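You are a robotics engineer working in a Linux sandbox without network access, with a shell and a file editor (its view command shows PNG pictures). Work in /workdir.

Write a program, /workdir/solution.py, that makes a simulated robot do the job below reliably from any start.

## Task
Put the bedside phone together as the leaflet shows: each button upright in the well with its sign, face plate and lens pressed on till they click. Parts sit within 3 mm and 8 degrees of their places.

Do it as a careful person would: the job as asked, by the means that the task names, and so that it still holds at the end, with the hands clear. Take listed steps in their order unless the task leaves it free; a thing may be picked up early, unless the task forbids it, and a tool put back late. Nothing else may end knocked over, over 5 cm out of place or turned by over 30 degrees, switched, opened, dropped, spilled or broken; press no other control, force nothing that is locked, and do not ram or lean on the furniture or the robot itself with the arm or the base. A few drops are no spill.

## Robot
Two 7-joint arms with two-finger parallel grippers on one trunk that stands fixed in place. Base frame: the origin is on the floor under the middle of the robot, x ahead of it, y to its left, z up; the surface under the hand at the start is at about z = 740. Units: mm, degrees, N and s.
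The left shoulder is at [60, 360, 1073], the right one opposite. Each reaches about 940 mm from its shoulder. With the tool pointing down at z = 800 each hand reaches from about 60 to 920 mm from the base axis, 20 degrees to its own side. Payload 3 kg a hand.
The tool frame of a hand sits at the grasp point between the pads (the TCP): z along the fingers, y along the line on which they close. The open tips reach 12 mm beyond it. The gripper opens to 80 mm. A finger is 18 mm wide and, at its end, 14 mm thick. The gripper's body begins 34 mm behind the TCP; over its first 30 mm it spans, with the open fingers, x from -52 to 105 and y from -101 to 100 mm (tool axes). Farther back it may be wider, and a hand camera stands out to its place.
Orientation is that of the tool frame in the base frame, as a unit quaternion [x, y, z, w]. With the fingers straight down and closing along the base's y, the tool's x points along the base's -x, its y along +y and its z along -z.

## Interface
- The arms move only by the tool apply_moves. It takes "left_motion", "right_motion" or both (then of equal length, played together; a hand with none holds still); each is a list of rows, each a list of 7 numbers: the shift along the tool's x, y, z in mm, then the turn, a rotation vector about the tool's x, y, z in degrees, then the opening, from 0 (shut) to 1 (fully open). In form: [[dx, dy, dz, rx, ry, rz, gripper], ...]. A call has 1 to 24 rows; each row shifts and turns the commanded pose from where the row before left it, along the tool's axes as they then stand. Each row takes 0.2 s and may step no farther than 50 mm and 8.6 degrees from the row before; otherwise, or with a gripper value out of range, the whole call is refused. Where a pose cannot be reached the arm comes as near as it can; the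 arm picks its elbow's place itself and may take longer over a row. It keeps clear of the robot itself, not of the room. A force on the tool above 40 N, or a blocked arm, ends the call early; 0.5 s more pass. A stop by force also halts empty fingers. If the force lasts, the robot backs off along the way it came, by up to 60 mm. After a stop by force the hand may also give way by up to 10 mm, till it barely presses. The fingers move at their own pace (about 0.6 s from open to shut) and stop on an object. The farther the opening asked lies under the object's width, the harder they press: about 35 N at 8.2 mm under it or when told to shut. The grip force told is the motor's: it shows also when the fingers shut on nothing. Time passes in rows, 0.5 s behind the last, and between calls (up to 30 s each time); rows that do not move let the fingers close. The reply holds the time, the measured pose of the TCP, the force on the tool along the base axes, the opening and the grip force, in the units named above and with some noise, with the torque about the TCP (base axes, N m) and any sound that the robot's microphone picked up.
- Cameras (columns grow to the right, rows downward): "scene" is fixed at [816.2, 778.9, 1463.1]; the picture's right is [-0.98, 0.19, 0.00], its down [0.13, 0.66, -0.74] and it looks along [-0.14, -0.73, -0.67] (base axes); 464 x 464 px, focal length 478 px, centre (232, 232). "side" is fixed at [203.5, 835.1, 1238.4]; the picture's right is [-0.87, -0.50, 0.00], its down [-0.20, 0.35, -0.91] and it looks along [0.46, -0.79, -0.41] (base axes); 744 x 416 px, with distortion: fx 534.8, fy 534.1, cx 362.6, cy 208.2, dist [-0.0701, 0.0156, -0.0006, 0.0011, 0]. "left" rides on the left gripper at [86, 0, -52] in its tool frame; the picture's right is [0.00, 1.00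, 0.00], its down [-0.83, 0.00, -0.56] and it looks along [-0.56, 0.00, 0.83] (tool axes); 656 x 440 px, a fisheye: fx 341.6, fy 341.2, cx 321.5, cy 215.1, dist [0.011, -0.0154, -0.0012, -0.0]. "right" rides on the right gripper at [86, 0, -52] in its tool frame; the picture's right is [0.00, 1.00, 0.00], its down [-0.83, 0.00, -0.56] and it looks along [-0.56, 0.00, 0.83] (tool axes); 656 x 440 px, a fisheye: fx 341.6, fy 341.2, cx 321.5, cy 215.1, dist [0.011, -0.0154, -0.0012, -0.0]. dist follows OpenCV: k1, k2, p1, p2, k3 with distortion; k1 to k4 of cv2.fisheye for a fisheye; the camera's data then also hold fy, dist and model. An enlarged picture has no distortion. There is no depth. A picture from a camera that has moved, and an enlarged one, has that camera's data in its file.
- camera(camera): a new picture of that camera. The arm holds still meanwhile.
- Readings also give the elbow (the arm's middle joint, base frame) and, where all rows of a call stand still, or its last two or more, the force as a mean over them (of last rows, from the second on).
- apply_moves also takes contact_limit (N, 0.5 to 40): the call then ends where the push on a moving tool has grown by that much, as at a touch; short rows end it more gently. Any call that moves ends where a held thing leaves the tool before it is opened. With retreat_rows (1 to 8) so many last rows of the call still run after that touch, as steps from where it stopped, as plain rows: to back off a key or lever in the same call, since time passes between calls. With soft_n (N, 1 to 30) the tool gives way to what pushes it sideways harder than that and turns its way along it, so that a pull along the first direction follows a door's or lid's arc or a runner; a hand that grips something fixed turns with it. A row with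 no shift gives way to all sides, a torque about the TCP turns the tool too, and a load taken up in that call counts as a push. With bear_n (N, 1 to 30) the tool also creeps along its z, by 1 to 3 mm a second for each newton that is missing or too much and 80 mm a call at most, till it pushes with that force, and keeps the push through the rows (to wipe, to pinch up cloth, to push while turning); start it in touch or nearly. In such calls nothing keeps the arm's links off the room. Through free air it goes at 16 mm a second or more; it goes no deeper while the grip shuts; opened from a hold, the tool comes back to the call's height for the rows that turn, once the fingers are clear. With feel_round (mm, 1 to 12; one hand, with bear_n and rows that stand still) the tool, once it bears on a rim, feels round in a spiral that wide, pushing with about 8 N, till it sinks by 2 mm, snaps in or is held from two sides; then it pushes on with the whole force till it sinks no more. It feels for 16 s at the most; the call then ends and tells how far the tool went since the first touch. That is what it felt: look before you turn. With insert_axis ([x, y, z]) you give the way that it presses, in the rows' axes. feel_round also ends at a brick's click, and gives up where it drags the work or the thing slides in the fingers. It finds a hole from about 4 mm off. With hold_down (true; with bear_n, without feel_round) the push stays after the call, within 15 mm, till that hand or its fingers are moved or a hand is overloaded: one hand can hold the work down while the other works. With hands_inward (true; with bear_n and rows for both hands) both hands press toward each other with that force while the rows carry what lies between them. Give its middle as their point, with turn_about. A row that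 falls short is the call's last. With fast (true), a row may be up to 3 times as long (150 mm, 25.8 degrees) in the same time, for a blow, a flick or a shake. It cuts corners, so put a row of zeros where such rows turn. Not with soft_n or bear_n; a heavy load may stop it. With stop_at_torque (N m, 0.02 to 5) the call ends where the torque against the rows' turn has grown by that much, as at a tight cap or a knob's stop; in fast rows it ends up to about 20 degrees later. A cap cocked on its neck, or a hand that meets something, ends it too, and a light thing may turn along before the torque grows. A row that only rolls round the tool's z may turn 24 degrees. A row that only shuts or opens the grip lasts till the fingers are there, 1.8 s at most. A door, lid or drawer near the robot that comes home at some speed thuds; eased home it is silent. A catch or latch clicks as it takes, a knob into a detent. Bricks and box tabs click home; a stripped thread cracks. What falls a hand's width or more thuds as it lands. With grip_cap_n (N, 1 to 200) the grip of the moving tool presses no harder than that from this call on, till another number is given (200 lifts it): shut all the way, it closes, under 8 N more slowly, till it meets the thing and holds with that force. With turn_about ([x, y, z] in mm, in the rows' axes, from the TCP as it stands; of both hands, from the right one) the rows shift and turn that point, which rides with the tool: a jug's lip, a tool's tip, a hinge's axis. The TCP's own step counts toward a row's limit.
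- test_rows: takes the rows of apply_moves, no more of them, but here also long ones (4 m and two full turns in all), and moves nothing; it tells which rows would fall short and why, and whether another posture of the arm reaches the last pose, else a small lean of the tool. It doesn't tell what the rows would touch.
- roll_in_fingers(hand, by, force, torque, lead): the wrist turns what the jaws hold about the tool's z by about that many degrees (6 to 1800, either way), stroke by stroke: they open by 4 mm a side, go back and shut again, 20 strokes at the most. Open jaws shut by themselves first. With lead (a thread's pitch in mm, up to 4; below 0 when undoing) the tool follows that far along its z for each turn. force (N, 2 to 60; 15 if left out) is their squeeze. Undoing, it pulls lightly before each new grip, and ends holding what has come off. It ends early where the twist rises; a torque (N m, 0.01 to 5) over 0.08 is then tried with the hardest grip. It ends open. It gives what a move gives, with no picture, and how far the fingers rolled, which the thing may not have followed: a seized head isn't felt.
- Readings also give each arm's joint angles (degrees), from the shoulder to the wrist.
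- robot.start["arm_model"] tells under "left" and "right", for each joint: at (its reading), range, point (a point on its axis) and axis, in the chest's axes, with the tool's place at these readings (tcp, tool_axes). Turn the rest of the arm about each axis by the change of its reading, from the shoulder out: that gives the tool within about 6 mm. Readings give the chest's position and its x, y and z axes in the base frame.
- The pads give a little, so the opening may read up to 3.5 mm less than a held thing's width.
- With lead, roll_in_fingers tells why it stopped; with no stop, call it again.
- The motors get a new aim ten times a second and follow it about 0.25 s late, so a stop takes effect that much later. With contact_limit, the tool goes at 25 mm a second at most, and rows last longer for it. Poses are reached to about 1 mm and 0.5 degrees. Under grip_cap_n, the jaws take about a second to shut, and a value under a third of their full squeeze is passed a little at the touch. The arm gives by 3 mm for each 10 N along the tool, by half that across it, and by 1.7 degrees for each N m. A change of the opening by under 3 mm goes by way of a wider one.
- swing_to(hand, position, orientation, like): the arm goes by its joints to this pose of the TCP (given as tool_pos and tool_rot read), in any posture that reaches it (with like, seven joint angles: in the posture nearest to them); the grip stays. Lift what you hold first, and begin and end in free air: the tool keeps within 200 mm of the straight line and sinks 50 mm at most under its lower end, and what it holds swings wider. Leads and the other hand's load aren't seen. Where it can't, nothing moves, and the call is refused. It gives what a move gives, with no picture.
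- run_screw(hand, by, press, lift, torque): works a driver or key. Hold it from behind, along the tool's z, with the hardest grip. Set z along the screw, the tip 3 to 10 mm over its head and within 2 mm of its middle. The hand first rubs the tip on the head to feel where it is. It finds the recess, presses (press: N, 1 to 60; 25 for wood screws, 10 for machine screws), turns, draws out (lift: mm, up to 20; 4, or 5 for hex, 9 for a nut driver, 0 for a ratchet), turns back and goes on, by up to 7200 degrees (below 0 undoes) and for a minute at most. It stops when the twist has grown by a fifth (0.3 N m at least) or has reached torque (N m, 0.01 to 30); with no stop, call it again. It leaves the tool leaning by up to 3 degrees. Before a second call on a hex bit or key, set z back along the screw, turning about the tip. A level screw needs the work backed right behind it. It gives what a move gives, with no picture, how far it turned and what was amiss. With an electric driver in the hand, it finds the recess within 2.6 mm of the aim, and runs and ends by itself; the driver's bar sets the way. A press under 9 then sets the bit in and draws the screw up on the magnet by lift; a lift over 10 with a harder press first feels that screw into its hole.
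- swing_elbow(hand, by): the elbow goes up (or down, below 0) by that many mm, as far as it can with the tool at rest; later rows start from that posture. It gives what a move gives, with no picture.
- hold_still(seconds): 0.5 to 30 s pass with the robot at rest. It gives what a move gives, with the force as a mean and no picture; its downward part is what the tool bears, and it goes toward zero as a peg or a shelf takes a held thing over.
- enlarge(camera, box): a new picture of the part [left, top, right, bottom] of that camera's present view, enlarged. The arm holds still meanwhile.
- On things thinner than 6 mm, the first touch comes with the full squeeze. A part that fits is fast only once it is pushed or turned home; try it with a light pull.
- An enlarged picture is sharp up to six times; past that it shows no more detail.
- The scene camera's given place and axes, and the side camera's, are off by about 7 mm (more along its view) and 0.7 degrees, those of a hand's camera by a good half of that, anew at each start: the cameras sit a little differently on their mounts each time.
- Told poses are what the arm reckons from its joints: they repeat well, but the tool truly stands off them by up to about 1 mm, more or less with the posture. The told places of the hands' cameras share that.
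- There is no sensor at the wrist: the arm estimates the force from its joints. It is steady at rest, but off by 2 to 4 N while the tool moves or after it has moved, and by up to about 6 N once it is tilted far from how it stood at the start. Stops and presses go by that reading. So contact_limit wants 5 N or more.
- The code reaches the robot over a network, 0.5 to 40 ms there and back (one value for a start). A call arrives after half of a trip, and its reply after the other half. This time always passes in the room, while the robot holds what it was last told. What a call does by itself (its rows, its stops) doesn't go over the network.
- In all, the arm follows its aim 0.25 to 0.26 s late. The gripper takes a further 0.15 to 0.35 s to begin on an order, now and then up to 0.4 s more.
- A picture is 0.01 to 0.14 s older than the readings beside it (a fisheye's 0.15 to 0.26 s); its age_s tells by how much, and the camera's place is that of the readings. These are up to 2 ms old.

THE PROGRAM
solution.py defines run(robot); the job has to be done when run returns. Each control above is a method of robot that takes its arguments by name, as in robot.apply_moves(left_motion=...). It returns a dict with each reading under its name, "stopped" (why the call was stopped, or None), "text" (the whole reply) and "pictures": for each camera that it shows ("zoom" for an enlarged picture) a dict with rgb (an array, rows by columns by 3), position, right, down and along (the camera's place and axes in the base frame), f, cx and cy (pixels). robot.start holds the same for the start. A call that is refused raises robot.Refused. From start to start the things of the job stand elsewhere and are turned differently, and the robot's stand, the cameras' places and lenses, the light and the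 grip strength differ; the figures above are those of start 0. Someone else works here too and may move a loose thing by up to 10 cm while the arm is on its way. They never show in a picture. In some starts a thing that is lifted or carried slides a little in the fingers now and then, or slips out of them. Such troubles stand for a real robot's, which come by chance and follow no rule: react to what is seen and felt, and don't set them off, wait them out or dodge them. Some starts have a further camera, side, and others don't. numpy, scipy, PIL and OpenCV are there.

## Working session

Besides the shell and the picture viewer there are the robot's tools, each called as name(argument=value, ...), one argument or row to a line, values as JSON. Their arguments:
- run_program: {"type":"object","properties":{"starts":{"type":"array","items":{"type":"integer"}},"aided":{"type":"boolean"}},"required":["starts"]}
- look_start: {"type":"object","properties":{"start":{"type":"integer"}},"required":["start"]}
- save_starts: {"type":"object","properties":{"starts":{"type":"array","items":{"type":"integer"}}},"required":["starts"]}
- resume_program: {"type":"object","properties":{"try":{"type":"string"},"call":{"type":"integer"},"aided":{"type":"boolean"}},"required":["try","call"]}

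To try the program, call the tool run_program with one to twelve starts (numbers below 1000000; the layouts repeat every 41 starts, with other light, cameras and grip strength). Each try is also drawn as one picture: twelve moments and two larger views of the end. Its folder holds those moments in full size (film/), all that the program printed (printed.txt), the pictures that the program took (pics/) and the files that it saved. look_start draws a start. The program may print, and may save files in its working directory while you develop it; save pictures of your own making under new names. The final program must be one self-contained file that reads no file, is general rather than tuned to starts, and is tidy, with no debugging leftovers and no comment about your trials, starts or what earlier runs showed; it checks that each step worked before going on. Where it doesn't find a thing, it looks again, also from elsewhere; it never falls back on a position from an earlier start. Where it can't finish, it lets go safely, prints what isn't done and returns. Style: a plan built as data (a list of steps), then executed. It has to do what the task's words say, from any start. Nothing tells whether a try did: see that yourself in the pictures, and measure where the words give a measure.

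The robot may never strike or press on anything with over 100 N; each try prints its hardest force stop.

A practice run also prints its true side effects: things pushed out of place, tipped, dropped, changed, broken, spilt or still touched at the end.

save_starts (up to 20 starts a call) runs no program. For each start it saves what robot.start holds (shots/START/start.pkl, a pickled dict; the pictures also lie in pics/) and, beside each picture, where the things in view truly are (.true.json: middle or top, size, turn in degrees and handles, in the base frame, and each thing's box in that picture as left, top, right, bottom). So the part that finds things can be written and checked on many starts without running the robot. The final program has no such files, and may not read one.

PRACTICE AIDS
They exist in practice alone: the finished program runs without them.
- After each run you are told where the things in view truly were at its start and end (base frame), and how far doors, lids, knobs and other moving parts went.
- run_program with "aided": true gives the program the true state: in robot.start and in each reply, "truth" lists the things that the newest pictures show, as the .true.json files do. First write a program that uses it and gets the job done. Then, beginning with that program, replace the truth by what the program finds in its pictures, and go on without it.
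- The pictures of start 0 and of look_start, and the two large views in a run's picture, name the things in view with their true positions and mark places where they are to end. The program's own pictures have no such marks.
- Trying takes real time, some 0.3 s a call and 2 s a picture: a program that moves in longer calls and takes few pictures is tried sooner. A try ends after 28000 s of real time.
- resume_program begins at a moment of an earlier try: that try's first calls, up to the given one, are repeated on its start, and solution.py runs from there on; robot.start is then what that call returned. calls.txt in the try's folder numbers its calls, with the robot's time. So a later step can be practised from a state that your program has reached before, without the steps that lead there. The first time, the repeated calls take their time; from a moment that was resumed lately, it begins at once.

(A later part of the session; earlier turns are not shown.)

run_program(
  starts=[170,171,172,173,174,175,176,177,178,179,180,181],
)

```text
start 170: the program ran to its end; ended at 642 s after 372 calls; force stops 0; side effects: none; picture: runs/045_start170/film.png
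truly, at the start (base frame, mm): one button middle [575.0, -260.0, 751.0], turned 94.0 degrees; two button middle [507.0, -232.0, 751.0], turned 122.0 degrees; three button middle [413.0, 34.0, 751.0], turned 65.0 degrees; four button middle [621.0, -77.0, 751.0], turned -9.0 degrees; five button middle [443.0, 173.0, 751.0], turned 39.0 degrees; six button middle [463.0, -184.0, 751.0], turned 2.0 degrees; seven button middle [460.0, 128.0, 751.0], turned -5.0 degrees; eight button middle [384.0, -208.0, 751.0], turned 35.0 degrees; nine button middle [714.0, -102.0, 751.0], turned 101.0 degrees; star button middle [448.0, -270.0, 751.0], turned 168.0 degrees; zero button middle [469.0, 81.0, 751.0], turned -30.0 degrees; hash button middle [728.0, -39.0, 751.0], turned 68.0 degrees; red service button middle [594.0, -176.0, 751.0], turned -146.0 degrees; green service button middle [548.0, -316.0, 751.0], turned 4.0 degrees; blue service button middle [681.0, -47.0, 751.0], turned -91.0 degrees; hook plunger middle [488.0, 267.0, 752.0], turned 16.0 degrees
truly, at the end (base frame, mm): one button middle [622.0, 112.0, 771.0], turned -90.0 degrees; two button middle [623.0, 85.0, 771.0], turned -90.0 degrees; three button middle [623.0, 57.0, 771.0], turned -90.0 degrees; four button middle [599.0, 112.0, 771.0], turned -90.0 degrees; five button middle [599.0, 85.0, 771.0], turned -90.0 degrees; six button middle [599.0, 57.0, 771.0], turned -90.0 degrees; seven button middle [575.0, 112.0, 771.0], turned -90.0 degrees; eight button middle [575.0, 84.0, 771.0], turned -89.0 degrees; nine button middle [575.0, 56.0, 771.0], turned -90.0 degrees; star button middle [551.0, 112.0, 771.0], turned 90.0 degrees; zero button middle [551.0, 84.0, 771.0], turned -90.0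 degrees; hash button middle [551.0, 56.0, 771.0], turned -89.0 degrees; red service button middle [683.0, 113.0, 771.0], turned 90.0 degrees; green service button middle [683.0, 85.0, 771.0], turned 90.0 degrees; blue service button middle [683.0, 56.0, 771.0], turned -90.0 degrees; hook plunger middle [650.0, 184.0, 770.0], turned 0.0 degrees

start 171: the program ran to its end; ended at 706 s after 403 calls; force stops 0; side effects: none; picture: runs/045_start171/film.png
truly, at the start (base frame, mm): one button middle [529.0, 12.0, 751.0], turned 9.0 degrees; two button middle [760.0, -185.0, 751.0], turned 141.0 degrees; three button middle [645.0, -8.0, 751.0], turned 7.0 degrees; four button middle [817.0, -98.0, 751.0], turned -66.0 degrees; five button middle [771.0, -124.0, 751.0], turned 175.0 degrees; six button middle [676.0, -293.0, 751.0], turned -8.0 degrees; seven button middle [636.0, -125.0, 751.0], turned 173.0 degrees; eight button middle [721.0, -133.0, 751.0], turned -34.0 degrees; nine button middle [804.0, -169.0, 751.0], turned 175.0 degrees; star button middle [631.0, -48.0, 751.0], turned -45.0 degrees; zero button middle [719.0, -282.0, 751.0], turned 105.0 degrees; hash button middle [630.0, -272.0, 751.0], turned -22.0 degrees; red service button middle [575.0, -52.0, 751.0], turned 75.0 degrees; green service button middle [582.0, 48.0, 751.0], turned -5.0 degrees; blue service button middle [685.0, -191.0, 751.0], turned 148.0 degrees; hook plunger middle [633.0, 138.0, 752.0], turned -180.0 degrees
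truly, at the end (base frame, mm): one button middle [773.0, 113.0, 771.0], turned -90.0 degrees; two button middle [773.0, 84.0, 771.0], turned -90.0 degrees; three button middle [773.0, 57.0, 771.0], turned -90.0 degrees; four button middle [749.0, 113.0, 771.0], turned -90.0 degrees; five button middle [749.0, 84.0, 771.0], turned -91.0 degrees; six button middle [749.0, 56.0, 771.0], turned -91.0 degrees; seven button middle [725.0, 112.0, 771.0], turned -90.0 degrees; eight button middle [725.0, 84.0, 771.0], turned -90.0 degrees; nine button middle [725.0, 57.0, 771.0], turned -90.0 degrees; star button middle [701.0, 112.0, 771.0], turned 91.0 degrees; zero button middle [701.0, 84.0, 771.0], turned -90.0 degrees; hash button middle [701.0, 57.0, 771.0], turned -90.0 degrees; red service button middle [833.0, 113.0, 771.0], turned -90.0 degrees; green service button middle [833.0, 84.0, 771.0], turned -90.0 degrees; blue service button middle [833.0, 57.0, 771.0], turned -90.0 degrees; hook plunger middle [800.0, 184.0, 770.0], turned 180.0 degrees
put button 3 in its well: it isn't where it was

start 172: the program ran to its end; ended at 785 s after 431 calls; force stops 0; side effects: none; picture: runs/045_start172/film.png
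truly, at the start (base frame, mm): one button middle [554.0, -278.0, 751.0], turned 99.0 degrees; two button middle [637.0, -280.0, 751.0], turned -89.0 degrees; three button middle [666.0, -398.0, 751.0], turned -86.0 degrees; four button middle [776.0, -113.0, 751.0], turned -138.0 degrees; five button middle [558.0, -174.0, 751.0], turned 133.0 degrees; six button middle [697.0, -179.0, 751.0], turned 30.0 degrees; seven button middle [647.0, -63.0, 751.0], turned -169.0 degrees; eight button middle [576.0, -17.0, 751.0], turned 73.0 degrees; nine button middle [864.0, -245.0, 751.0], turned -32.0 degrees; star button middle [866.0, -181.0, 751.0], turned 13.0 degrees; zero button middle [689.0, -132.0, 751.0], turned -167.0 degrees; hash button middle [777.0, -69.0, 751.0], turned -114.0 degrees; red service button middle [847.0, -118.0, 751.0], turned -133.0 degrees; green service button middle [802.0, -274.0, 751.0], turned 132.0 degrees; blue service button middle [709.0, -355.0, 751.0], turned -19.0 degrees; hook plunger middle [614.0, -15.0, 752.0], turned -20.0 degrees
truly, at the end (base frame, mm): one button middle [773.0, 62.0, 771.0], turned -89.0 degrees; two button middle [774.0, 34.0, 771.0], turned -90.0 degrees; three button middle [773.0, 6.0, 771.0], turned -90.0 degrees; four button middle [749.0, 62.0, 771.0], turned -90.0 degrees; five button middle [750.0, 34.0, 771.0], turned -90.0 degrees; six button middle [750.0, 6.0, 771.0], turned -90.0 degrees; seven button middle [725.0, 62.0, 771.0], turned -90.0 degrees; eight button middle [725.0, 34.0, 771.0], turned -90.0 degrees; nine button middle [725.0, 6.0, 771.0], turned -90.0 degrees; star button middle [702.0, 62.0, 771.0], turned 90.0 degrees; zero button middle [701.0, 34.0, 771.0],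 turned -90.0 degrees; hash button middle [702.0, 6.0, 771.0], turned -90.0 degrees; red service button middle [833.0, 62.0, 771.0], turned -89.0 degrees; green service button middle [834.0, 35.0, 771.0], turned -90.0 degrees; blue service button middle [834.0, 6.0, 771.0], turned 90.0 degrees; hook plunger middle [800.0, 134.0, 770.0], turned -90.0 degrees
put button blue in its well: it isn't where it was

start 173: the program ran to its end; ended at 685 s after 394 calls; force stops 0; side effects: none; picture: runs/045_start173/film.png
truly, at the start (base frame, mm): one button middle [657.0, -168.0, 751.0], turned -128.0 degrees; two button middle [549.0, 13.0, 751.0], turned -110.0 degrees; three button middle [704.0, -136.0, 751.0], turned 50.0 degrees; four button middle [624.0, 70.0, 751.0], turned 106.0 degrees; five button middle [701.0, -235.0, 751.0], turned -95.0 degrees; six button middle [609.0, 131.0, 751.0], turned -120.0 degrees; seven button middle [609.0, -117.0, 751.0], turned 14.0 degrees; eight button middle [638.0, -239.0, 751.0], turned 168.0 degrees; nine button middle [641.0, 217.0, 751.0], turned 154.0 degrees; star button middle [812.0, -69.0, 751.0], turned -102.0 degrees; zero button middle [541.0, 106.0, 751.0], turned 69.0 degrees; hash button middle [853.0, -257.0, 751.0], turned -69.0 degrees; red service button middle [663.0, -7.0, 751.0], turned 4.0 degrees; green service button middle [642.0, 269.0, 751.0], turned -5.0 degrees; blue service button middle [580.0, -305.0, 751.0], turned 16.0 degrees; hook plunger middle [559.0, 254.0, 752.0], turned 128.0 degrees
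truly, at the end (base frame, mm): one button middle [773.0, 113.0, 771.0], turned -90.0 degrees; two button middle [772.0, 85.0, 771.0], turned -90.0 degrees; three button middle [773.0, 57.0, 771.0], turned -90.0 degrees; four button middle [749.0, 113.0, 771.0], turned -90.0 degrees; five button middle [748.0, 84.0, 771.0], turned -90.0 degrees; six button middle [748.0, 56.0, 771.0], turned -90.0 degrees; seven button middle [724.0, 112.0, 771.0], turned -91.0 degrees; eight button middle [724.0, 84.0, 771.0], turned -90.0 degrees; nine button middle [725.0, 57.0, 771.0], turned -89.0 degrees; star button middle [700.0, 113.0, 771.0], turned -90.0 degrees; zero button middle [701.0, 84.0, 771.0], turned -90.0 degrees; hash button middle [701.0, 57.0, 771.0], turned -90.0 degrees; red service button middle [833.0, 113.0, 771.0], turned 90.0 degrees; green service button middle [832.0, 85.0, 771.0], turned -89.0 degrees; blue service button middle [832.0, 57.0, 771.0], turned -90.0 degrees; hook plunger middle [799.0, 185.0, 770.0], turned -90.0 degrees

start 174: the program ran to its end; ended at 712 s after 412 calls; force stops 0; side effects: none; picture: runs/045_start174/film.png
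truly, at the start (base frame, mm): one button middle [597.0, 3.0, 751.0], turned -131.0 degrees; two button middle [553.0, -255.0, 751.0], turned -138.0 degrees; three button middle [760.0, -233.0, 751.0], turned -166.0 degrees; four button middle [838.0, -224.0, 751.0], turned -36.0 degrees; five button middle [579.0, -209.0, 751.0], turned 52.0 degrees; six button middle [658.0, -144.0, 751.0], turned 138.0 degrees; seven button middle [614.0, -99.0, 751.0], turned -176.0 degrees; eight button middle [751.0, -292.0, 751.0], turned 110.0 degrees; nine button middle [542.0, 82.0, 751.0], turned 47.0 degrees; star button middle [798.0, -300.0, 751.0], turned -136.0 degrees; zero button middle [709.0, -278.0, 751.0], turned -111.0 degrees; hash button middle [609.0, -342.0, 751.0], turned 65.0 degrees; red service button middle [758.0, -156.0, 751.0], turned -131.0 degrees; green service button middle [646.0, -407.0, 751.0], turned 39.0 degrees; blue service button middle [905.0, -350.0, 751.0], turned 43.0 degrees; hook plunger middle [598.0, 193.0, 752.0], turned 172.0 degrees
truly, at the end (base frame, mm): one button middle [773.0, 13.0, 771.0], turned -89.0 degrees; two button middle [773.0, -16.0, 771.0], turned -90.0 degrees; three button middle [773.0, -43.0, 771.0], turned -90.0 degrees; four button middle [749.0, 12.0, 771.0], turned -90.0 degrees; five button middle [749.0, -15.0, 771.0], turned -89.0 degrees; six button middle [749.0, -43.0, 771.0], turned -90.0 degrees; seven button middle [726.0, 13.0, 771.0], turned -90.0 degrees; eight button middle [725.0, -16.0, 771.0], turned -90.0 degrees; nine button middle [725.0, -44.0, 771.0], turned -90.0 degrees; star button middle [702.0, 13.0, 771.0], turned -90.0 degrees; zero button middle [701.0, -15.0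, 771.0], turned -90.0 degrees; hash button middle [701.0, -43.0, 771.0], turned 90.0 degrees; red service button middle [833.0, 12.0, 771.0], turned -90.0 degrees; green service button middle [833.0, -16.0, 771.0], turned -90.0 degrees; blue service button middle [833.0, -43.0, 771.0], turned 90.0 degrees; hook plunger middle [801.0, 84.0, 770.0], turned 0.0 degrees

start 175: the program ran to its end; ended at 664 s after 381 calls; force stops 0; side effects: none; picture: runs/045_start175/film.png
truly, at the start (base frame, mm): one button middle [733.0, -212.0, 751.0], turned 83.0 degrees; two button middle [489.0, 62.0, 751.0], turned 27.0 degrees; three button middle [566.0, -54.0, 751.0], turned -98.0 degrees; four button middle [453.0, 168.0, 751.0], turned 124.0 degrees; five button middle [909.0, -151.0, 751.0], turned -129.0 degrees; six button middle [565.0, -157.0, 751.0], turned 119.0 degrees; seven button middle [547.0, -102.0, 751.0], turned 175.0 degrees; eight button middle [661.0, -56.0, 751.0], turned -94.0 degrees; nine button middle [567.0, -253.0, 751.0], turned -133.0 degrees; star button middle [537.0, 104.0, 751.0], turned 165.0 degrees; zero button middle [739.0, -12.0, 751.0], turned -68.0 degrees; hash button middle [720.0, -157.0, 751.0], turned -123.0 degrees; red service button middle [795.0, -122.0, 751.0], turned -143.0 degrees; green service button middle [612.0, -159.0, 751.0], turned -144.0 degrees; blue service button middle [461.0, -184.0, 751.0], turned 174.0 degrees; hook plunger middle [452.0, 11.0, 752.0], turned 137.0 degrees
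truly, at the end (base frame, mm): one button middle [673.0, 112.0, 771.0], turned -90.0 degrees; two button middle [673.0, 85.0, 771.0], turned -90.0 degrees; three button middle [673.0, 57.0, 771.0], turned -90.0 degrees; four button middle [649.0, 112.0, 771.0], turned -90.0 degrees; five button middle [649.0, 84.0, 771.0], turned -90.0 degrees; six button middle [649.0, 57.0, 771.0], turned -90.0 degrees; seven button middle [625.0, 112.0, 771.0], turned -90.0 degrees; eight button middle [625.0, 84.0, 771.0], turned -90.0 degrees; nine button middle [625.0, 57.0, 771.0], turned -90.0 degrees; star button middle [601.0, 112.0, 771.0], turned 90.0 degrees; zero button middle [601.0, 85.0, 771.0], turned -90.0 degrees; hash button middle [601.0, 56.0, 771.0], turned 90.0 degrees; red service button middle [733.0, 112.0, 771.0], turned -90.0 degrees; green service button middle [733.0, 84.0, 771.0], turned -90.0 degrees; blue service button middle [733.0, 56.0, 771.0], turned 90.0 degrees; hook plunger middle [700.0, 184.0, 770.0], turned 180.0 degrees

start 176: the program ran to its end; ended at 624 s after 365 calls; force stops 0; side effects: none; picture: runs/045_start176/film.png
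truly, at the start (base frame, mm): one button middle [508.0, -4.0, 751.0], turned -90.0 degrees; two button middle [695.0, -192.0, 751.0], turned 18.0 degrees; three button middle [534.0, -202.0, 751.0], turned -166.0 degrees; four button middle [453.0, -281.0, 751.0], turned 53.0 degrees; five button middle [731.0, -432.0, 751.0], turned -180.0 degrees; six button middle [612.0, -330.0, 751.0], turned 50.0 degrees; seven button middle [606.0, -279.0, 751.0], turned 104.0 degrees; eight button middle [752.0, -263.0, 751.0], turned -79.0 degrees; nine button middle [750.0, -339.0, 751.0], turned -34.0 degrees; star button middle [652.0, -224.0, 751.0], turned 19.0 degrees; zero button middle [485.0, 37.0, 751.0], turned 62.0 degrees; hash button middle [525.0, -160.0, 751.0], turned -114.0 degrees; red service button middle [543.0, -481.0, 751.0], turned 90.0 degrees; green service button middle [517.0, -61.0, 751.0], turned -124.0 degrees; blue service button middle [580.0, -423.0, 751.0], turned -11.0 degrees; hook plunger middle [590.0, -199.0, 752.0], turned -19.0 degrees
truly, at the end (base frame, mm): one button middle [674.0, -37.0, 771.0], turned -90.0 degrees; two button middle [673.0, -65.0, 771.0], turned -90.0 degrees; three button middle [674.0, -94.0, 771.0], turned -90.0 degrees; four button middle [649.0, -38.0, 771.0], turned -90.0 degrees; five button middle [649.0, -66.0, 771.0], turned -90.0 degrees; six button middle [649.0, -94.0, 771.0], turned -90.0 degrees; seven button middle [625.0, -38.0, 771.0], turned -90.0 degrees; eight button middle [625.0, -66.0, 771.0], turned -90.0 degrees; nine button middle [625.0, -94.0, 771.0], turned -90.0 degrees; star button middle [601.0, -38.0, 771.0], turned -90.0 degrees; zero button middle [601.0, -65.0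, 771.0], turned -90.0 degrees; hash button middle [602.0, -94.0, 771.0], turned -90.0 degrees; red service button middle [733.0, -38.0, 771.0], turned -90.0 degrees; green service button middle [733.0, -66.0, 771.0], turned -90.0 degrees; blue service button middle [733.0, -94.0, 771.0], turned -90.0 degrees; hook plunger middle [701.0, 34.0, 770.0], turned -90.0 degrees

start 177: the program ran to its end; ended at 653 s after 376 calls; force stops 0; side effects: none; picture: runs/045_start177/film.png
truly, at the start (base frame, mm): one button middle [737.0, -171.0, 751.0], turned 64.0 degrees; two button middle [692.0, -403.0, 751.0], turned -73.0 degrees; three button middle [708.0, -274.0, 751.0], turned 56.0 degrees; four button middle [590.0, -149.0, 751.0], turned 27.0 degrees; five button middle [639.0, -397.0, 751.0], turned 119.0 degrees; six button middle [619.0, -350.0, 751.0], turned 91.0 degrees; seven button middle [643.0, -214.0, 751.0], turned 44.0 degrees; eight button middle [803.0, -179.0, 751.0], turned -174.0 degrees; nine button middle [683.0, -340.0, 751.0], turned 164.0 degrees; star button middle [653.0, -160.0, 751.0], turned -1.0 degrees; zero button middle [512.0, -415.0, 751.0], turned 173.0 degrees; hash button middle [484.0, -89.0, 751.0], turned 6.0 degrees; red service button middle [566.0, -242.0, 751.0], turned -45.0 degrees; green service button middle [756.0, -361.0, 751.0], turned 18.0 degrees; blue service button middle [573.0, -324.0, 751.0], turned 157.0 degrees; hook plunger middle [556.0, -34.0, 752.0], turned -134.0 degrees
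truly, at the end (base frame, mm): one button middle [723.0, -38.0, 771.0], turned -90.0 degrees; two button middle [723.0, -66.0, 771.0], turned -89.0 degrees; three button middle [723.0, -94.0, 771.0], turned -89.0 degrees; four button middle [699.0, -37.0, 771.0], turned -89.0 degrees; five button middle [699.0, -65.0, 771.0], turned -89.0 degrees; six button middle [699.0, -93.0, 771.0], turned -90.0 degrees; seven button middle [675.0, -38.0, 771.0], turned -89.0 degrees; eight button middle [675.0, -66.0, 771.0], turned -90.0 degrees; nine button middle [675.0, -94.0, 771.0], turned -90.0 degrees; star button middle [651.0, -38.0, 771.0], turned -90.0 degrees; zero button middle [651.0, -65.0, 771.0], turned -90.0 degrees; hash button middle [651.0, -94.0, 771.0], turned -90.0 degrees; red service button middle [783.0, -38.0, 771.0], turned 90.0 degrees; green service button middle [783.0, -66.0, 771.0], turned 90.0 degrees; blue service button middle [783.0, -94.0, 771.0], turned -90.0 degrees; hook plunger middle [750.0, 34.0, 770.0], turned 1.0 degrees
put button 5 in its well: it isn't where it was

start 178: the program ran to its end; ended at 637 s after 379 calls; force stops 0; side effects: none; picture: runs/045_start178/film.png
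truly, at the start (base frame, mm): one button middle [464.0, -9.0, 751.0], turned -127.0 degrees; two button middle [554.0, -279.0, 751.0], turned -146.0 degrees; three button middle [510.0, -98.0, 751.0], turned 47.0 degrees; four button middle [607.0, -368.0, 751.0], turned -160.0 degrees; five button middle [447.0, 232.0, 751.0], turned 23.0 degrees; six button middle [519.0, 297.0, 751.0], turned 120.0 degrees; seven button middle [465.0, -279.0, 751.0], turned 91.0 degrees; eight button middle [512.0, 59.0, 751.0], turned -101.0 degrees; nine button middle [592.0, -86.0, 751.0], turned 29.0 degrees; star button middle [470.0, -182.0, 751.0], turned 63.0 degrees; zero button middle [639.0, -148.0, 751.0], turned -19.0 degrees; hash button middle [600.0, -247.0, 751.0], turned -154.0 degrees; red service button middle [540.0, -199.0, 751.0], turned -18.0 degrees; green service button middle [717.0, -212.0, 751.0], turned 19.0 degrees; blue service button middle [447.0, -329.0, 751.0], turned -62.0 degrees; hook plunger middle [671.0, -80.0, 752.0], turned 15.0 degrees
truly, at the end (base frame, mm): one button middle [673.0, 62.0, 771.0], turned -90.0 degrees; two button middle [673.0, 34.0, 771.0], turned -90.0 degrees; three button middle [673.0, 6.0, 771.0], turned -90.0 degrees; four button middle [649.0, 62.0, 771.0], turned -90.0 degrees; five button middle [649.0, 34.0, 771.0], turned -90.0 degrees; six button middle [649.0, 6.0, 771.0], turned -90.0 degrees; seven button middle [625.0, 62.0, 771.0], turned -90.0 degrees; eight button middle [625.0, 35.0, 771.0], turned -89.0 degrees; nine button middle [625.0, 6.0, 771.0], turned -90.0 degrees; star button middle [601.0, 62.0, 771.0], turned 90.0 degrees; zero button middle [601.0, 35.0, 771.0], turned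 -90.0 degrees; hash button middle [601.0, 6.0, 771.0], turned -90.0 degrees; red service button middle [732.0, 62.0, 771.0], turned 90.0 degrees; green service button middle [733.0, 34.0, 771.0], turned -91.0 degrees; blue service button middle [733.0, 6.0, 771.0], turned 90.0 degrees; hook plunger middle [701.0, 134.0, 770.0], turned 0.0 degrees
put button 5 in its well: the fingers didn't get it

start 179: the program ran to its end; ended at 959 s after 524 calls; force stops 0; side effects: none; picture: runs/045_start179/film.png
truly, at the start (base frame, mm): one button middle [811.0, -109.0, 751.0], turned 106.0 degrees; two button middle [598.0, 267.0, 751.0], turned 43.0 degrees; three button middle [672.0, 31.0, 751.0], turned -161.0 degrees; four button middle [669.0, -180.0, 751.0], turned 171.0 degrees; five button middle [700.0, -272.0, 751.0], turned 88.0 degrees; six button middle [802.0, -325.0, 751.0], turned -97.0 degrees; seven button middle [664.0, -46.0, 751.0], turned -42.0 degrees; eight button middle [926.0, -204.0, 751.0], turned -24.0 degrees; nine button middle [663.0, 89.0, 751.0], turned 139.0 degrees; star button middle [629.0, -3.0, 751.0], turned 84.0 degrees; zero button middle [802.0, -194.0, 751.0], turned -74.0 degrees; hash button middle [612.0, -195.0, 751.0], turned -51.0 degrees; red service button middle [597.0, 138.0, 751.0], turned -166.0 degrees; green service button middle [769.0, -67.0, 751.0], turned 152.0 degrees; blue service button middle [825.0, -266.0, 751.0], turned 42.0 degrees; hook plunger middle [730.0, -112.0, 752.0], turned 43.0 degrees
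truly, at the end (base frame, mm): one button middle [800.0, 112.0, 771.0], turned -89.0 degrees; two button middle [801.0, 85.0, 771.0], turned -90.0 degrees; three button middle [801.0, 57.0, 771.0], turned -90.0 degrees; four button middle [777.0, 112.0, 771.0], turned -90.0 degrees; five button middle [777.0, 84.0, 771.0], turned -90.0 degrees; six button middle [777.0, 56.0, 771.0], turned -89.0 degrees; seven button middle [752.0, 112.0, 771.0], turned -90.0 degrees; eight button middle [753.0, 84.0, 771.0], turned -90.0 degrees; nine button middle [753.0, 56.0, 771.0], turned -90.0 degrees; star button middle [729.0, 112.0, 771.0], turned -90.0 degrees; zero button middle [729.0, 84.0, 771.0], turned -90.0 degrees; hash button middle [729.0, 56.0, 771.0], turned 90.0 degrees; red service button middle [861.0, 113.0, 771.0], turned -90.0 degrees; green service button middle [861.0, 84.0, 771.0], turned -90.0 degrees; blue service button middle [861.0, 57.0, 771.0], turned -90.0 degrees; hook plunger middle [828.0, 184.0, 770.0], turned 90.0 degrees

start 180: the program ran to its end; ended at 617 s after 363 calls; force stops 0; side effects: none; picture: runs/045_start180/film.png
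truly, at the start (base frame, mm): one button middle [695.0, -126.0, 751.0], turned -87.0 degrees; two button middle [569.0, -199.0, 751.0], turned 162.0 degrees; three button middle [658.0, -143.0, 751.0], turned -78.0 degrees; four button middle [540.0, -137.0, 751.0], turned -142.0 degrees; five button middle [688.0, -206.0, 751.0], turned 38.0 degrees; six button middle [513.0, 2.0, 751.0], turned -40.0 degrees; seven button middle [559.0, -299.0, 751.0], turned -35.0 degrees; eight button middle [603.0, -348.0, 751.0], turned -70.0 degrees; nine button middle [498.0, -268.0, 751.0], turned -100.0 degrees; star button middle [515.0, -393.0, 751.0], turned -126.0 degrees; zero button middle [488.0, -311.0, 751.0], turned 43.0 degrees; hash button middle [750.0, -184.0, 751.0], turned -111.0 degrees; red service button middle [472.0, -200.0, 751.0], turned 148.0 degrees; green service button middle [858.0, -335.0, 751.0], turned -143.0 degrees; blue service button middle [736.0, -116.0, 751.0], turned 43.0 degrees; hook plunger middle [485.0, 62.0, 752.0], turned -12.0 degrees
truly, at the end (base frame, mm): one button middle [673.0, 12.0, 771.0], turned -90.0 degrees; two button middle [673.0, -16.0, 771.0], turned -90.0 degrees; three button middle [673.0, -44.0, 771.0], turned -90.0 degrees; four button middle [649.0, 12.0, 771.0], turned -90.0 degrees; five button middle [649.0, -16.0, 771.0], turned -91.0 degrees; six button middle [649.0, -44.0, 771.0], turned -90.0 degrees; seven button middle [624.0, 12.0, 771.0], turned -90.0 degrees; eight button middle [625.0, -16.0, 771.0], turned -90.0 degrees; nine button middle [625.0, -44.0, 771.0], turned -90.0 degrees; star button middle [601.0, 12.0, 771.0], turned -90.0 degrees; zero button middle [601.0, -16.0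, 771.0], turned -90.0 degrees; hash button middle [601.0, -44.0, 771.0], turned -90.0 degrees; red service button middle [733.0, 12.0, 771.0], turned 90.0 degrees; green service button middle [733.0, -16.0, 771.0], turned -90.0 degrees; blue service button middle [733.0, -44.0, 771.0], turned -91.0 degrees; hook plunger middle [700.0, 84.0, 770.0], turned 1.0 degrees

start 181: the program ran to its end; ended at 641 s after 378 calls; force stops 0; side effects: none; picture: runs/045_start181/film.png
truly, at the start (base frame, mm): one button middle [502.0, 4.0, 751.0], turned 162.0 degrees; two button middle [628.0, -133.0, 751.0], turned -17.0 degrees; three button middle [505.0, -145.0, 751.0], turned -103.0 degrees; four button middle [647.0, -446.0, 751.0], turned -67.0 degrees; five button middle [550.0, -218.0, 751.0], turned -9.0 degrees; six button middle [690.0, -140.0, 751.0], turned -30.0 degrees; seven button middle [763.0, -296.0, 751.0], turned 98.0 degrees; eight button middle [685.0, -191.0, 751.0], turned -104.0 degrees; nine button middle [582.0, -161.0, 751.0], turned -152.0 degrees; star button middle [570.0, -7.0, 751.0], turned 178.0 degrees; zero button middle [829.0, -125.0, 751.0], turned -131.0 degrees; hash button middle [805.0, -246.0, 751.0], turned 134.0 degrees; red service button middle [819.0, -328.0, 751.0], turned 144.0 degrees; green service button middle [755.0, -176.0, 751.0], turned -138.0 degrees; blue service button middle [590.0, -346.0, 751.0], turned 142.0 degrees; hook plunger middle [649.0, -221.0, 752.0], turned 14.0 degrees
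truly, at the end (base frame, mm): one button middle [723.0, 13.0, 771.0], turned -90.0 degrees; two button middle [723.0, -16.0, 771.0], turned -91.0 degrees; three button middle [723.0, -44.0, 771.0], turned -89.0 degrees; four button middle [699.0, 12.0, 771.0], turned -90.0 degrees; five button middle [699.0, -16.0, 771.0], turned -91.0 degrees; six button middle [699.0, -44.0, 771.0], turned -90.0 degrees; seven button middle [675.0, 13.0, 771.0], turned -90.0 degrees; eight button middle [675.0, -16.0, 771.0], turned -90.0 degrees; nine button middle [675.0, -43.0, 771.0], turned -90.0 degrees; star button middle [651.0, 12.0, 771.0], turned 90.0 degrees; zero button middle [651.0, -16.0, 771.0], turned -90.0 degrees; hash button middle [651.0, -44.0, 771.0], turned -90.0 degrees; red service button middle [783.0, 12.0, 771.0], turned 90.0 degrees; green service button middle [783.0, -16.0, 771.0], turned -90.0 degrees; blue service button middle [783.0, -43.0, 771.0], turned -90.0 degrees; hook plunger middle [750.0, 84.0, 770.0], turned -180.0 degrees
put button 3 in its well: it isn't where it was
```

```bash
cd /workdir && cat dev/ends.py; python dev/ends.py 'runs/045*'; cmp solution.py runs/045_start170/solution.py && echo same; for d in runs/045*; do echo "$d: $(cat $d/printed.txt)"; done; ls runs/045_start170 runs/045_start170/film; head -3 runs/045_start170/calls.txt; grep -n -i "click" solution.py
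```

```text
import sys,glob,cv2,numpy as np
ims=[]
for r in sorted(glob.glob(sys.argv[1])):
    z=sorted(glob.glob(r+'/pics/*_zoom.png'),key=lambda f:int(f.split('/')[-1].split('_')[0]))
    t=[]
    for f in(z[-1],z[-3]):
        im=cv2.imread(f)[::-1,::-1];im=(255*(im/255.)**.75).astype(np.uint8);h,w=im.shape[:2]
        c=im[:,max(0,w//2-int(h*.36)):w//2+int(h*.36)];t.append(cv2.resize(c,(190,264)))
    im=np.hstack(t);cv2.putText(im,r.split('start')[1],(2,14),0,.5,(0,255,255));ims.append(im)
while len(ims)%4: ims.append(ims[0]*0)
cv2.imwrite('/workdir/pics/a.png',np.vstack([np.hstack(ims[i:i+4]) for i in range(0,len(ims),4)]))
same
runs/045_start170: 
runs/045_start171: put button 3 in its well: it isn't where it was
runs/045_start172: put button blue in its well: it isn't where it was
runs/045_start173: 
runs/045_start174: 
runs/045_start175: 
runs/045_start176: 
runs/045_start177: put button 5 in its well: it isn't where it was
runs/045_start178: put button 5 in its well: the fingers didn't get it
runs/045_start179: 
runs/045_start180: 
runs/045_start181: put button 3 in its well: it isn't where it was
runs/045_start170:
calls.txt
film
film.png
pics
printed.txt
solution.py

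runs/045_start170/film:
00_0s.png
01_29s.png
02_59s.png
03_95s.png
04_120s.png
05_152s.png
06_194s.png
07_246s.png
08_305s.png
09_427s.png
10_531s.png
11_642s.png
1 2.6 s apply_moves
2 4.3 s apply_moves
3 4.3 s camera
876:        self.clicked = False
959:        """Uses one of the robot's controls and listens for a click."""
964:        self.clicked |= any(sound in str(reply.get("heard")) for sound in ("snap", "click"))
1684:        if height > max(short + 0.8, entry - 2.5) and holding(arm) and not arm.clicked:
1689:    return arm.clicked or (arm.pose - hand)[2, 3] < max(entry - 1.5, short + 0.8, 3)
1729:        arm.clicked = False
1798:    """Presses on a part with shut fingers till it clicks, unless it has clicked already."""
1799:    if any(arm.clicked for arm in bench.arms):
1811:        if not arm.clicked:
1816:    if not arm.clicked:
1817:        raise Setback("it didn't click")
1864:    ("press the face plate till it clicks", press_home, "face plate"),
1866:    ("press the lens till it clicks", press_home, "lens"),
```

View /workdir/pics/a.png

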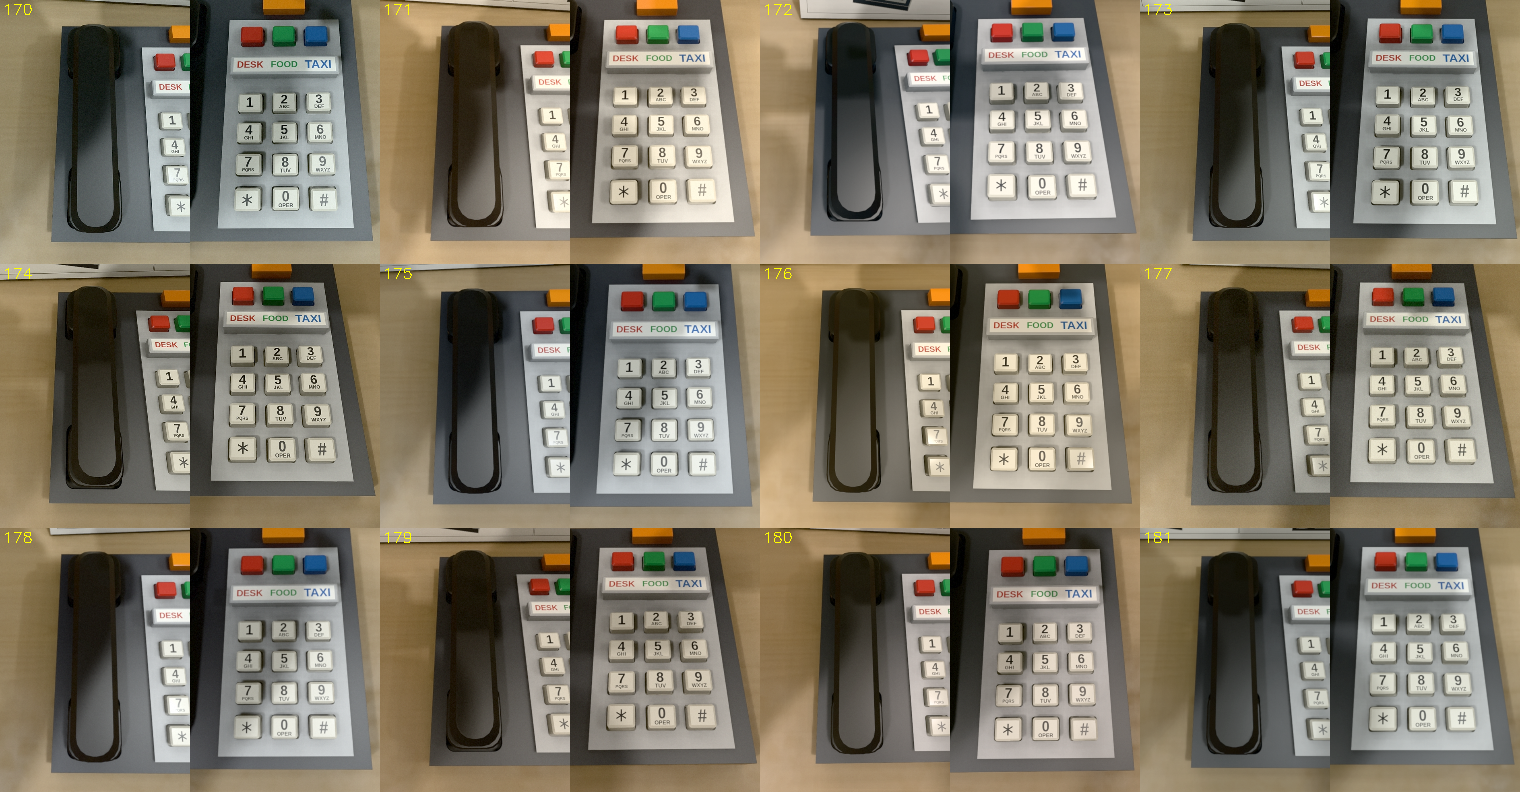

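View /workdir/runs/045_start179/film.png

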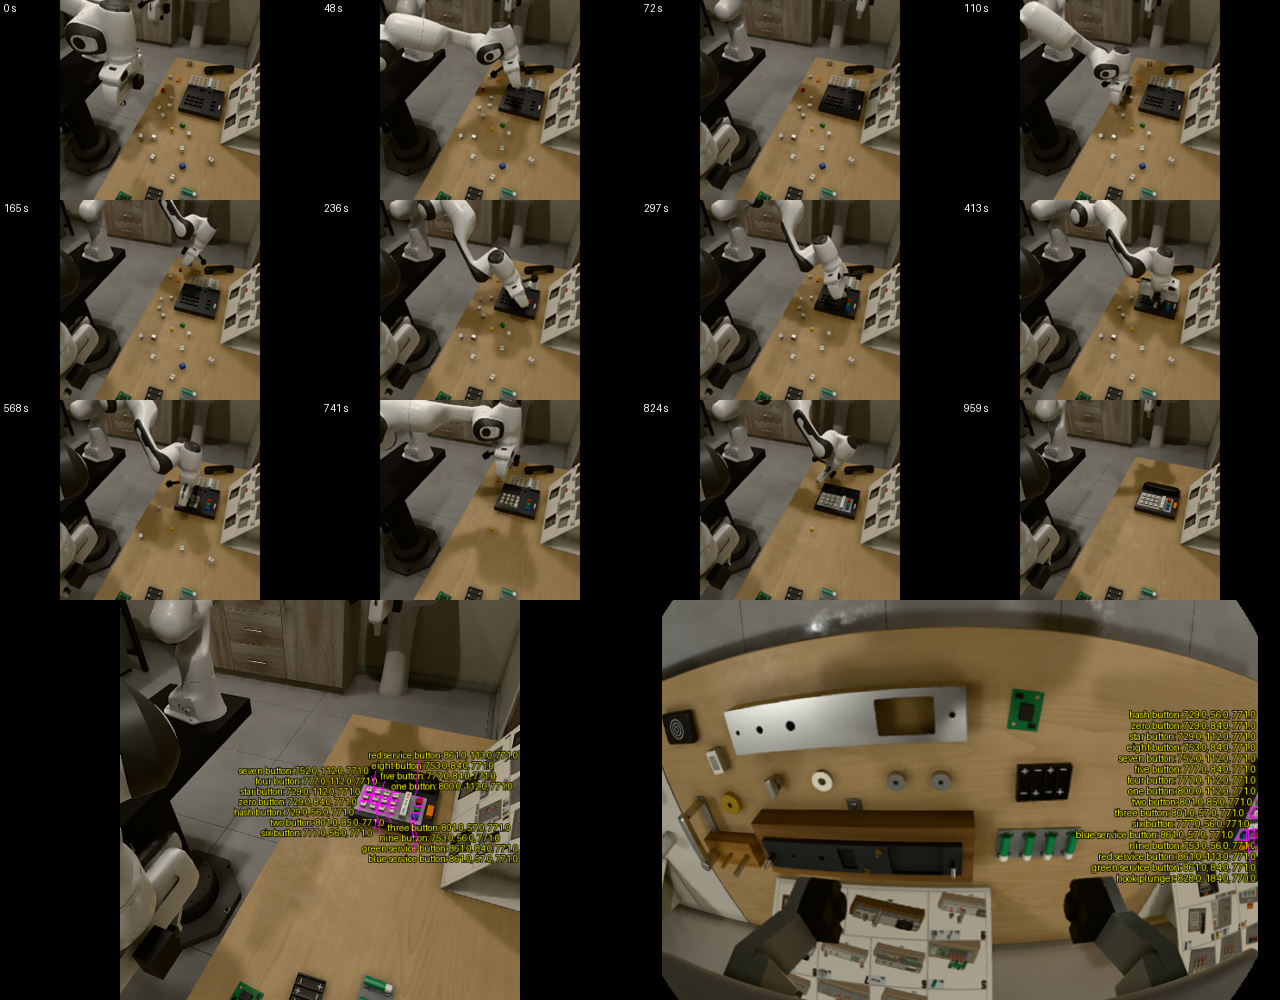

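```bash
cd /workdir && sed -n 1,30p solution.py | cut -c1-130; sed -n 1852,1896p solution.py; grep -n -i -E "open\(|truth|pickle|np\.load|imread|imwrite|debug|trial|sleep" solution.py; grep -c "#" solution.py; ls -d runs/*_start{170,171,172,173,174,175,176,177,178,179,180,181} | wc -l
```

```text
"""Puts the bedside phone together as its leaflet shows.

Things are found by fitting the edges of their shapes to enlarged pictures from the hand cameras.
Each part is looked at before it is taken, in the fingers over its seat, and after it is let go.
The steps are listed in PLAN, at the end of this file.
"""

import contextlib
import functools
import itertools
from dataclasses import dataclass, replace
from typing import NamedTuple

import cv2
import numpy as np
from numpy.linalg import inv, norm
from scipy import ndimage
from scipy.optimize import least_squares
from scipy.spatial import KDTree
from scipy.spatial.transform import Rotation

UP = np.array([0.0, 0.0, 1.0])


class Setback(Exception):
    """Something didn't go as meant; the step may be tried again."""


# A picture that shows too little to compute with is a setback too.
TROUBLES = (Setback, ValueError, IndexError, cv2.error)
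# Each step: its title, its action and that action's arguments.
PLAN = [
    ("find the base", Bench.find_base),
    ("calibrate the left camera", Bench.calibrate, "left"),
    ("calibrate the right camera", Bench.calibrate, "right"),
    ("find the leaflet", Bench.find_leaflet),
    ("find the parts", Bench.survey),
    ("note what else is on the table", Bench.note_strangers),
    ("bring the base within reach", draw_base_near),
    *((f"put button {sign} in its well", seat_part, sign) for sign in WELLS),
    ("check the buttons", confirm, *WELLS),
    ("lay the face plate on", seat_part, "face plate"),
    ("press the face plate till it clicks", press_home, "face plate"),
    ("set the lens on", seat_part, "lens"),
    ("press the lens till it clicks", press_home, "lens"),
    ("put the sounder in", seat_part, "sounder"),
    ("put the plunger in", seat_part, "plunger"),
    ("check the sounder and the plunger", confirm, "sounder", "plunger"),
    ("lay the handset in its cradle", seat_part, "handset"),
    ("check the finished phone", confirm, "face plate", "lens", "handset"),
]
ATTEMPTS = 6


def attempt(bench, title, action, *arguments):
    """Does one step of the plan, again after a setback. Returns whether it worked."""
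    for count in range(ATTEMPTS):
        try:
            if count and all(arm.base is not None for arm in bench.arms):
                bench.check_base()
            action(bench, *arguments)
            return True
        except TROUBLES as setback:
            print(f"{title}: {setback}")
    return False


def run(robot):
    bench, steps = Bench(robot), list(PLAN)
    while steps and attempt(bench, *steps[0]):
        steps.pop(0)
    attempt(bench, "move the hands clear", Bench.clear_hands)
    for title, *_ in steps:
        print("not done:", title)
466:    trials = []
477:        trials.append((scores.max(), shifted(pose, *shifts[scores.argmax()])))
478:    trials.sort(key=lambda trial: -trial[0])
479:    return [fit(view, shape, pose, freedom, 1.5 * pitch, screens) for _, pose in trials[:keep]]
85
12
```

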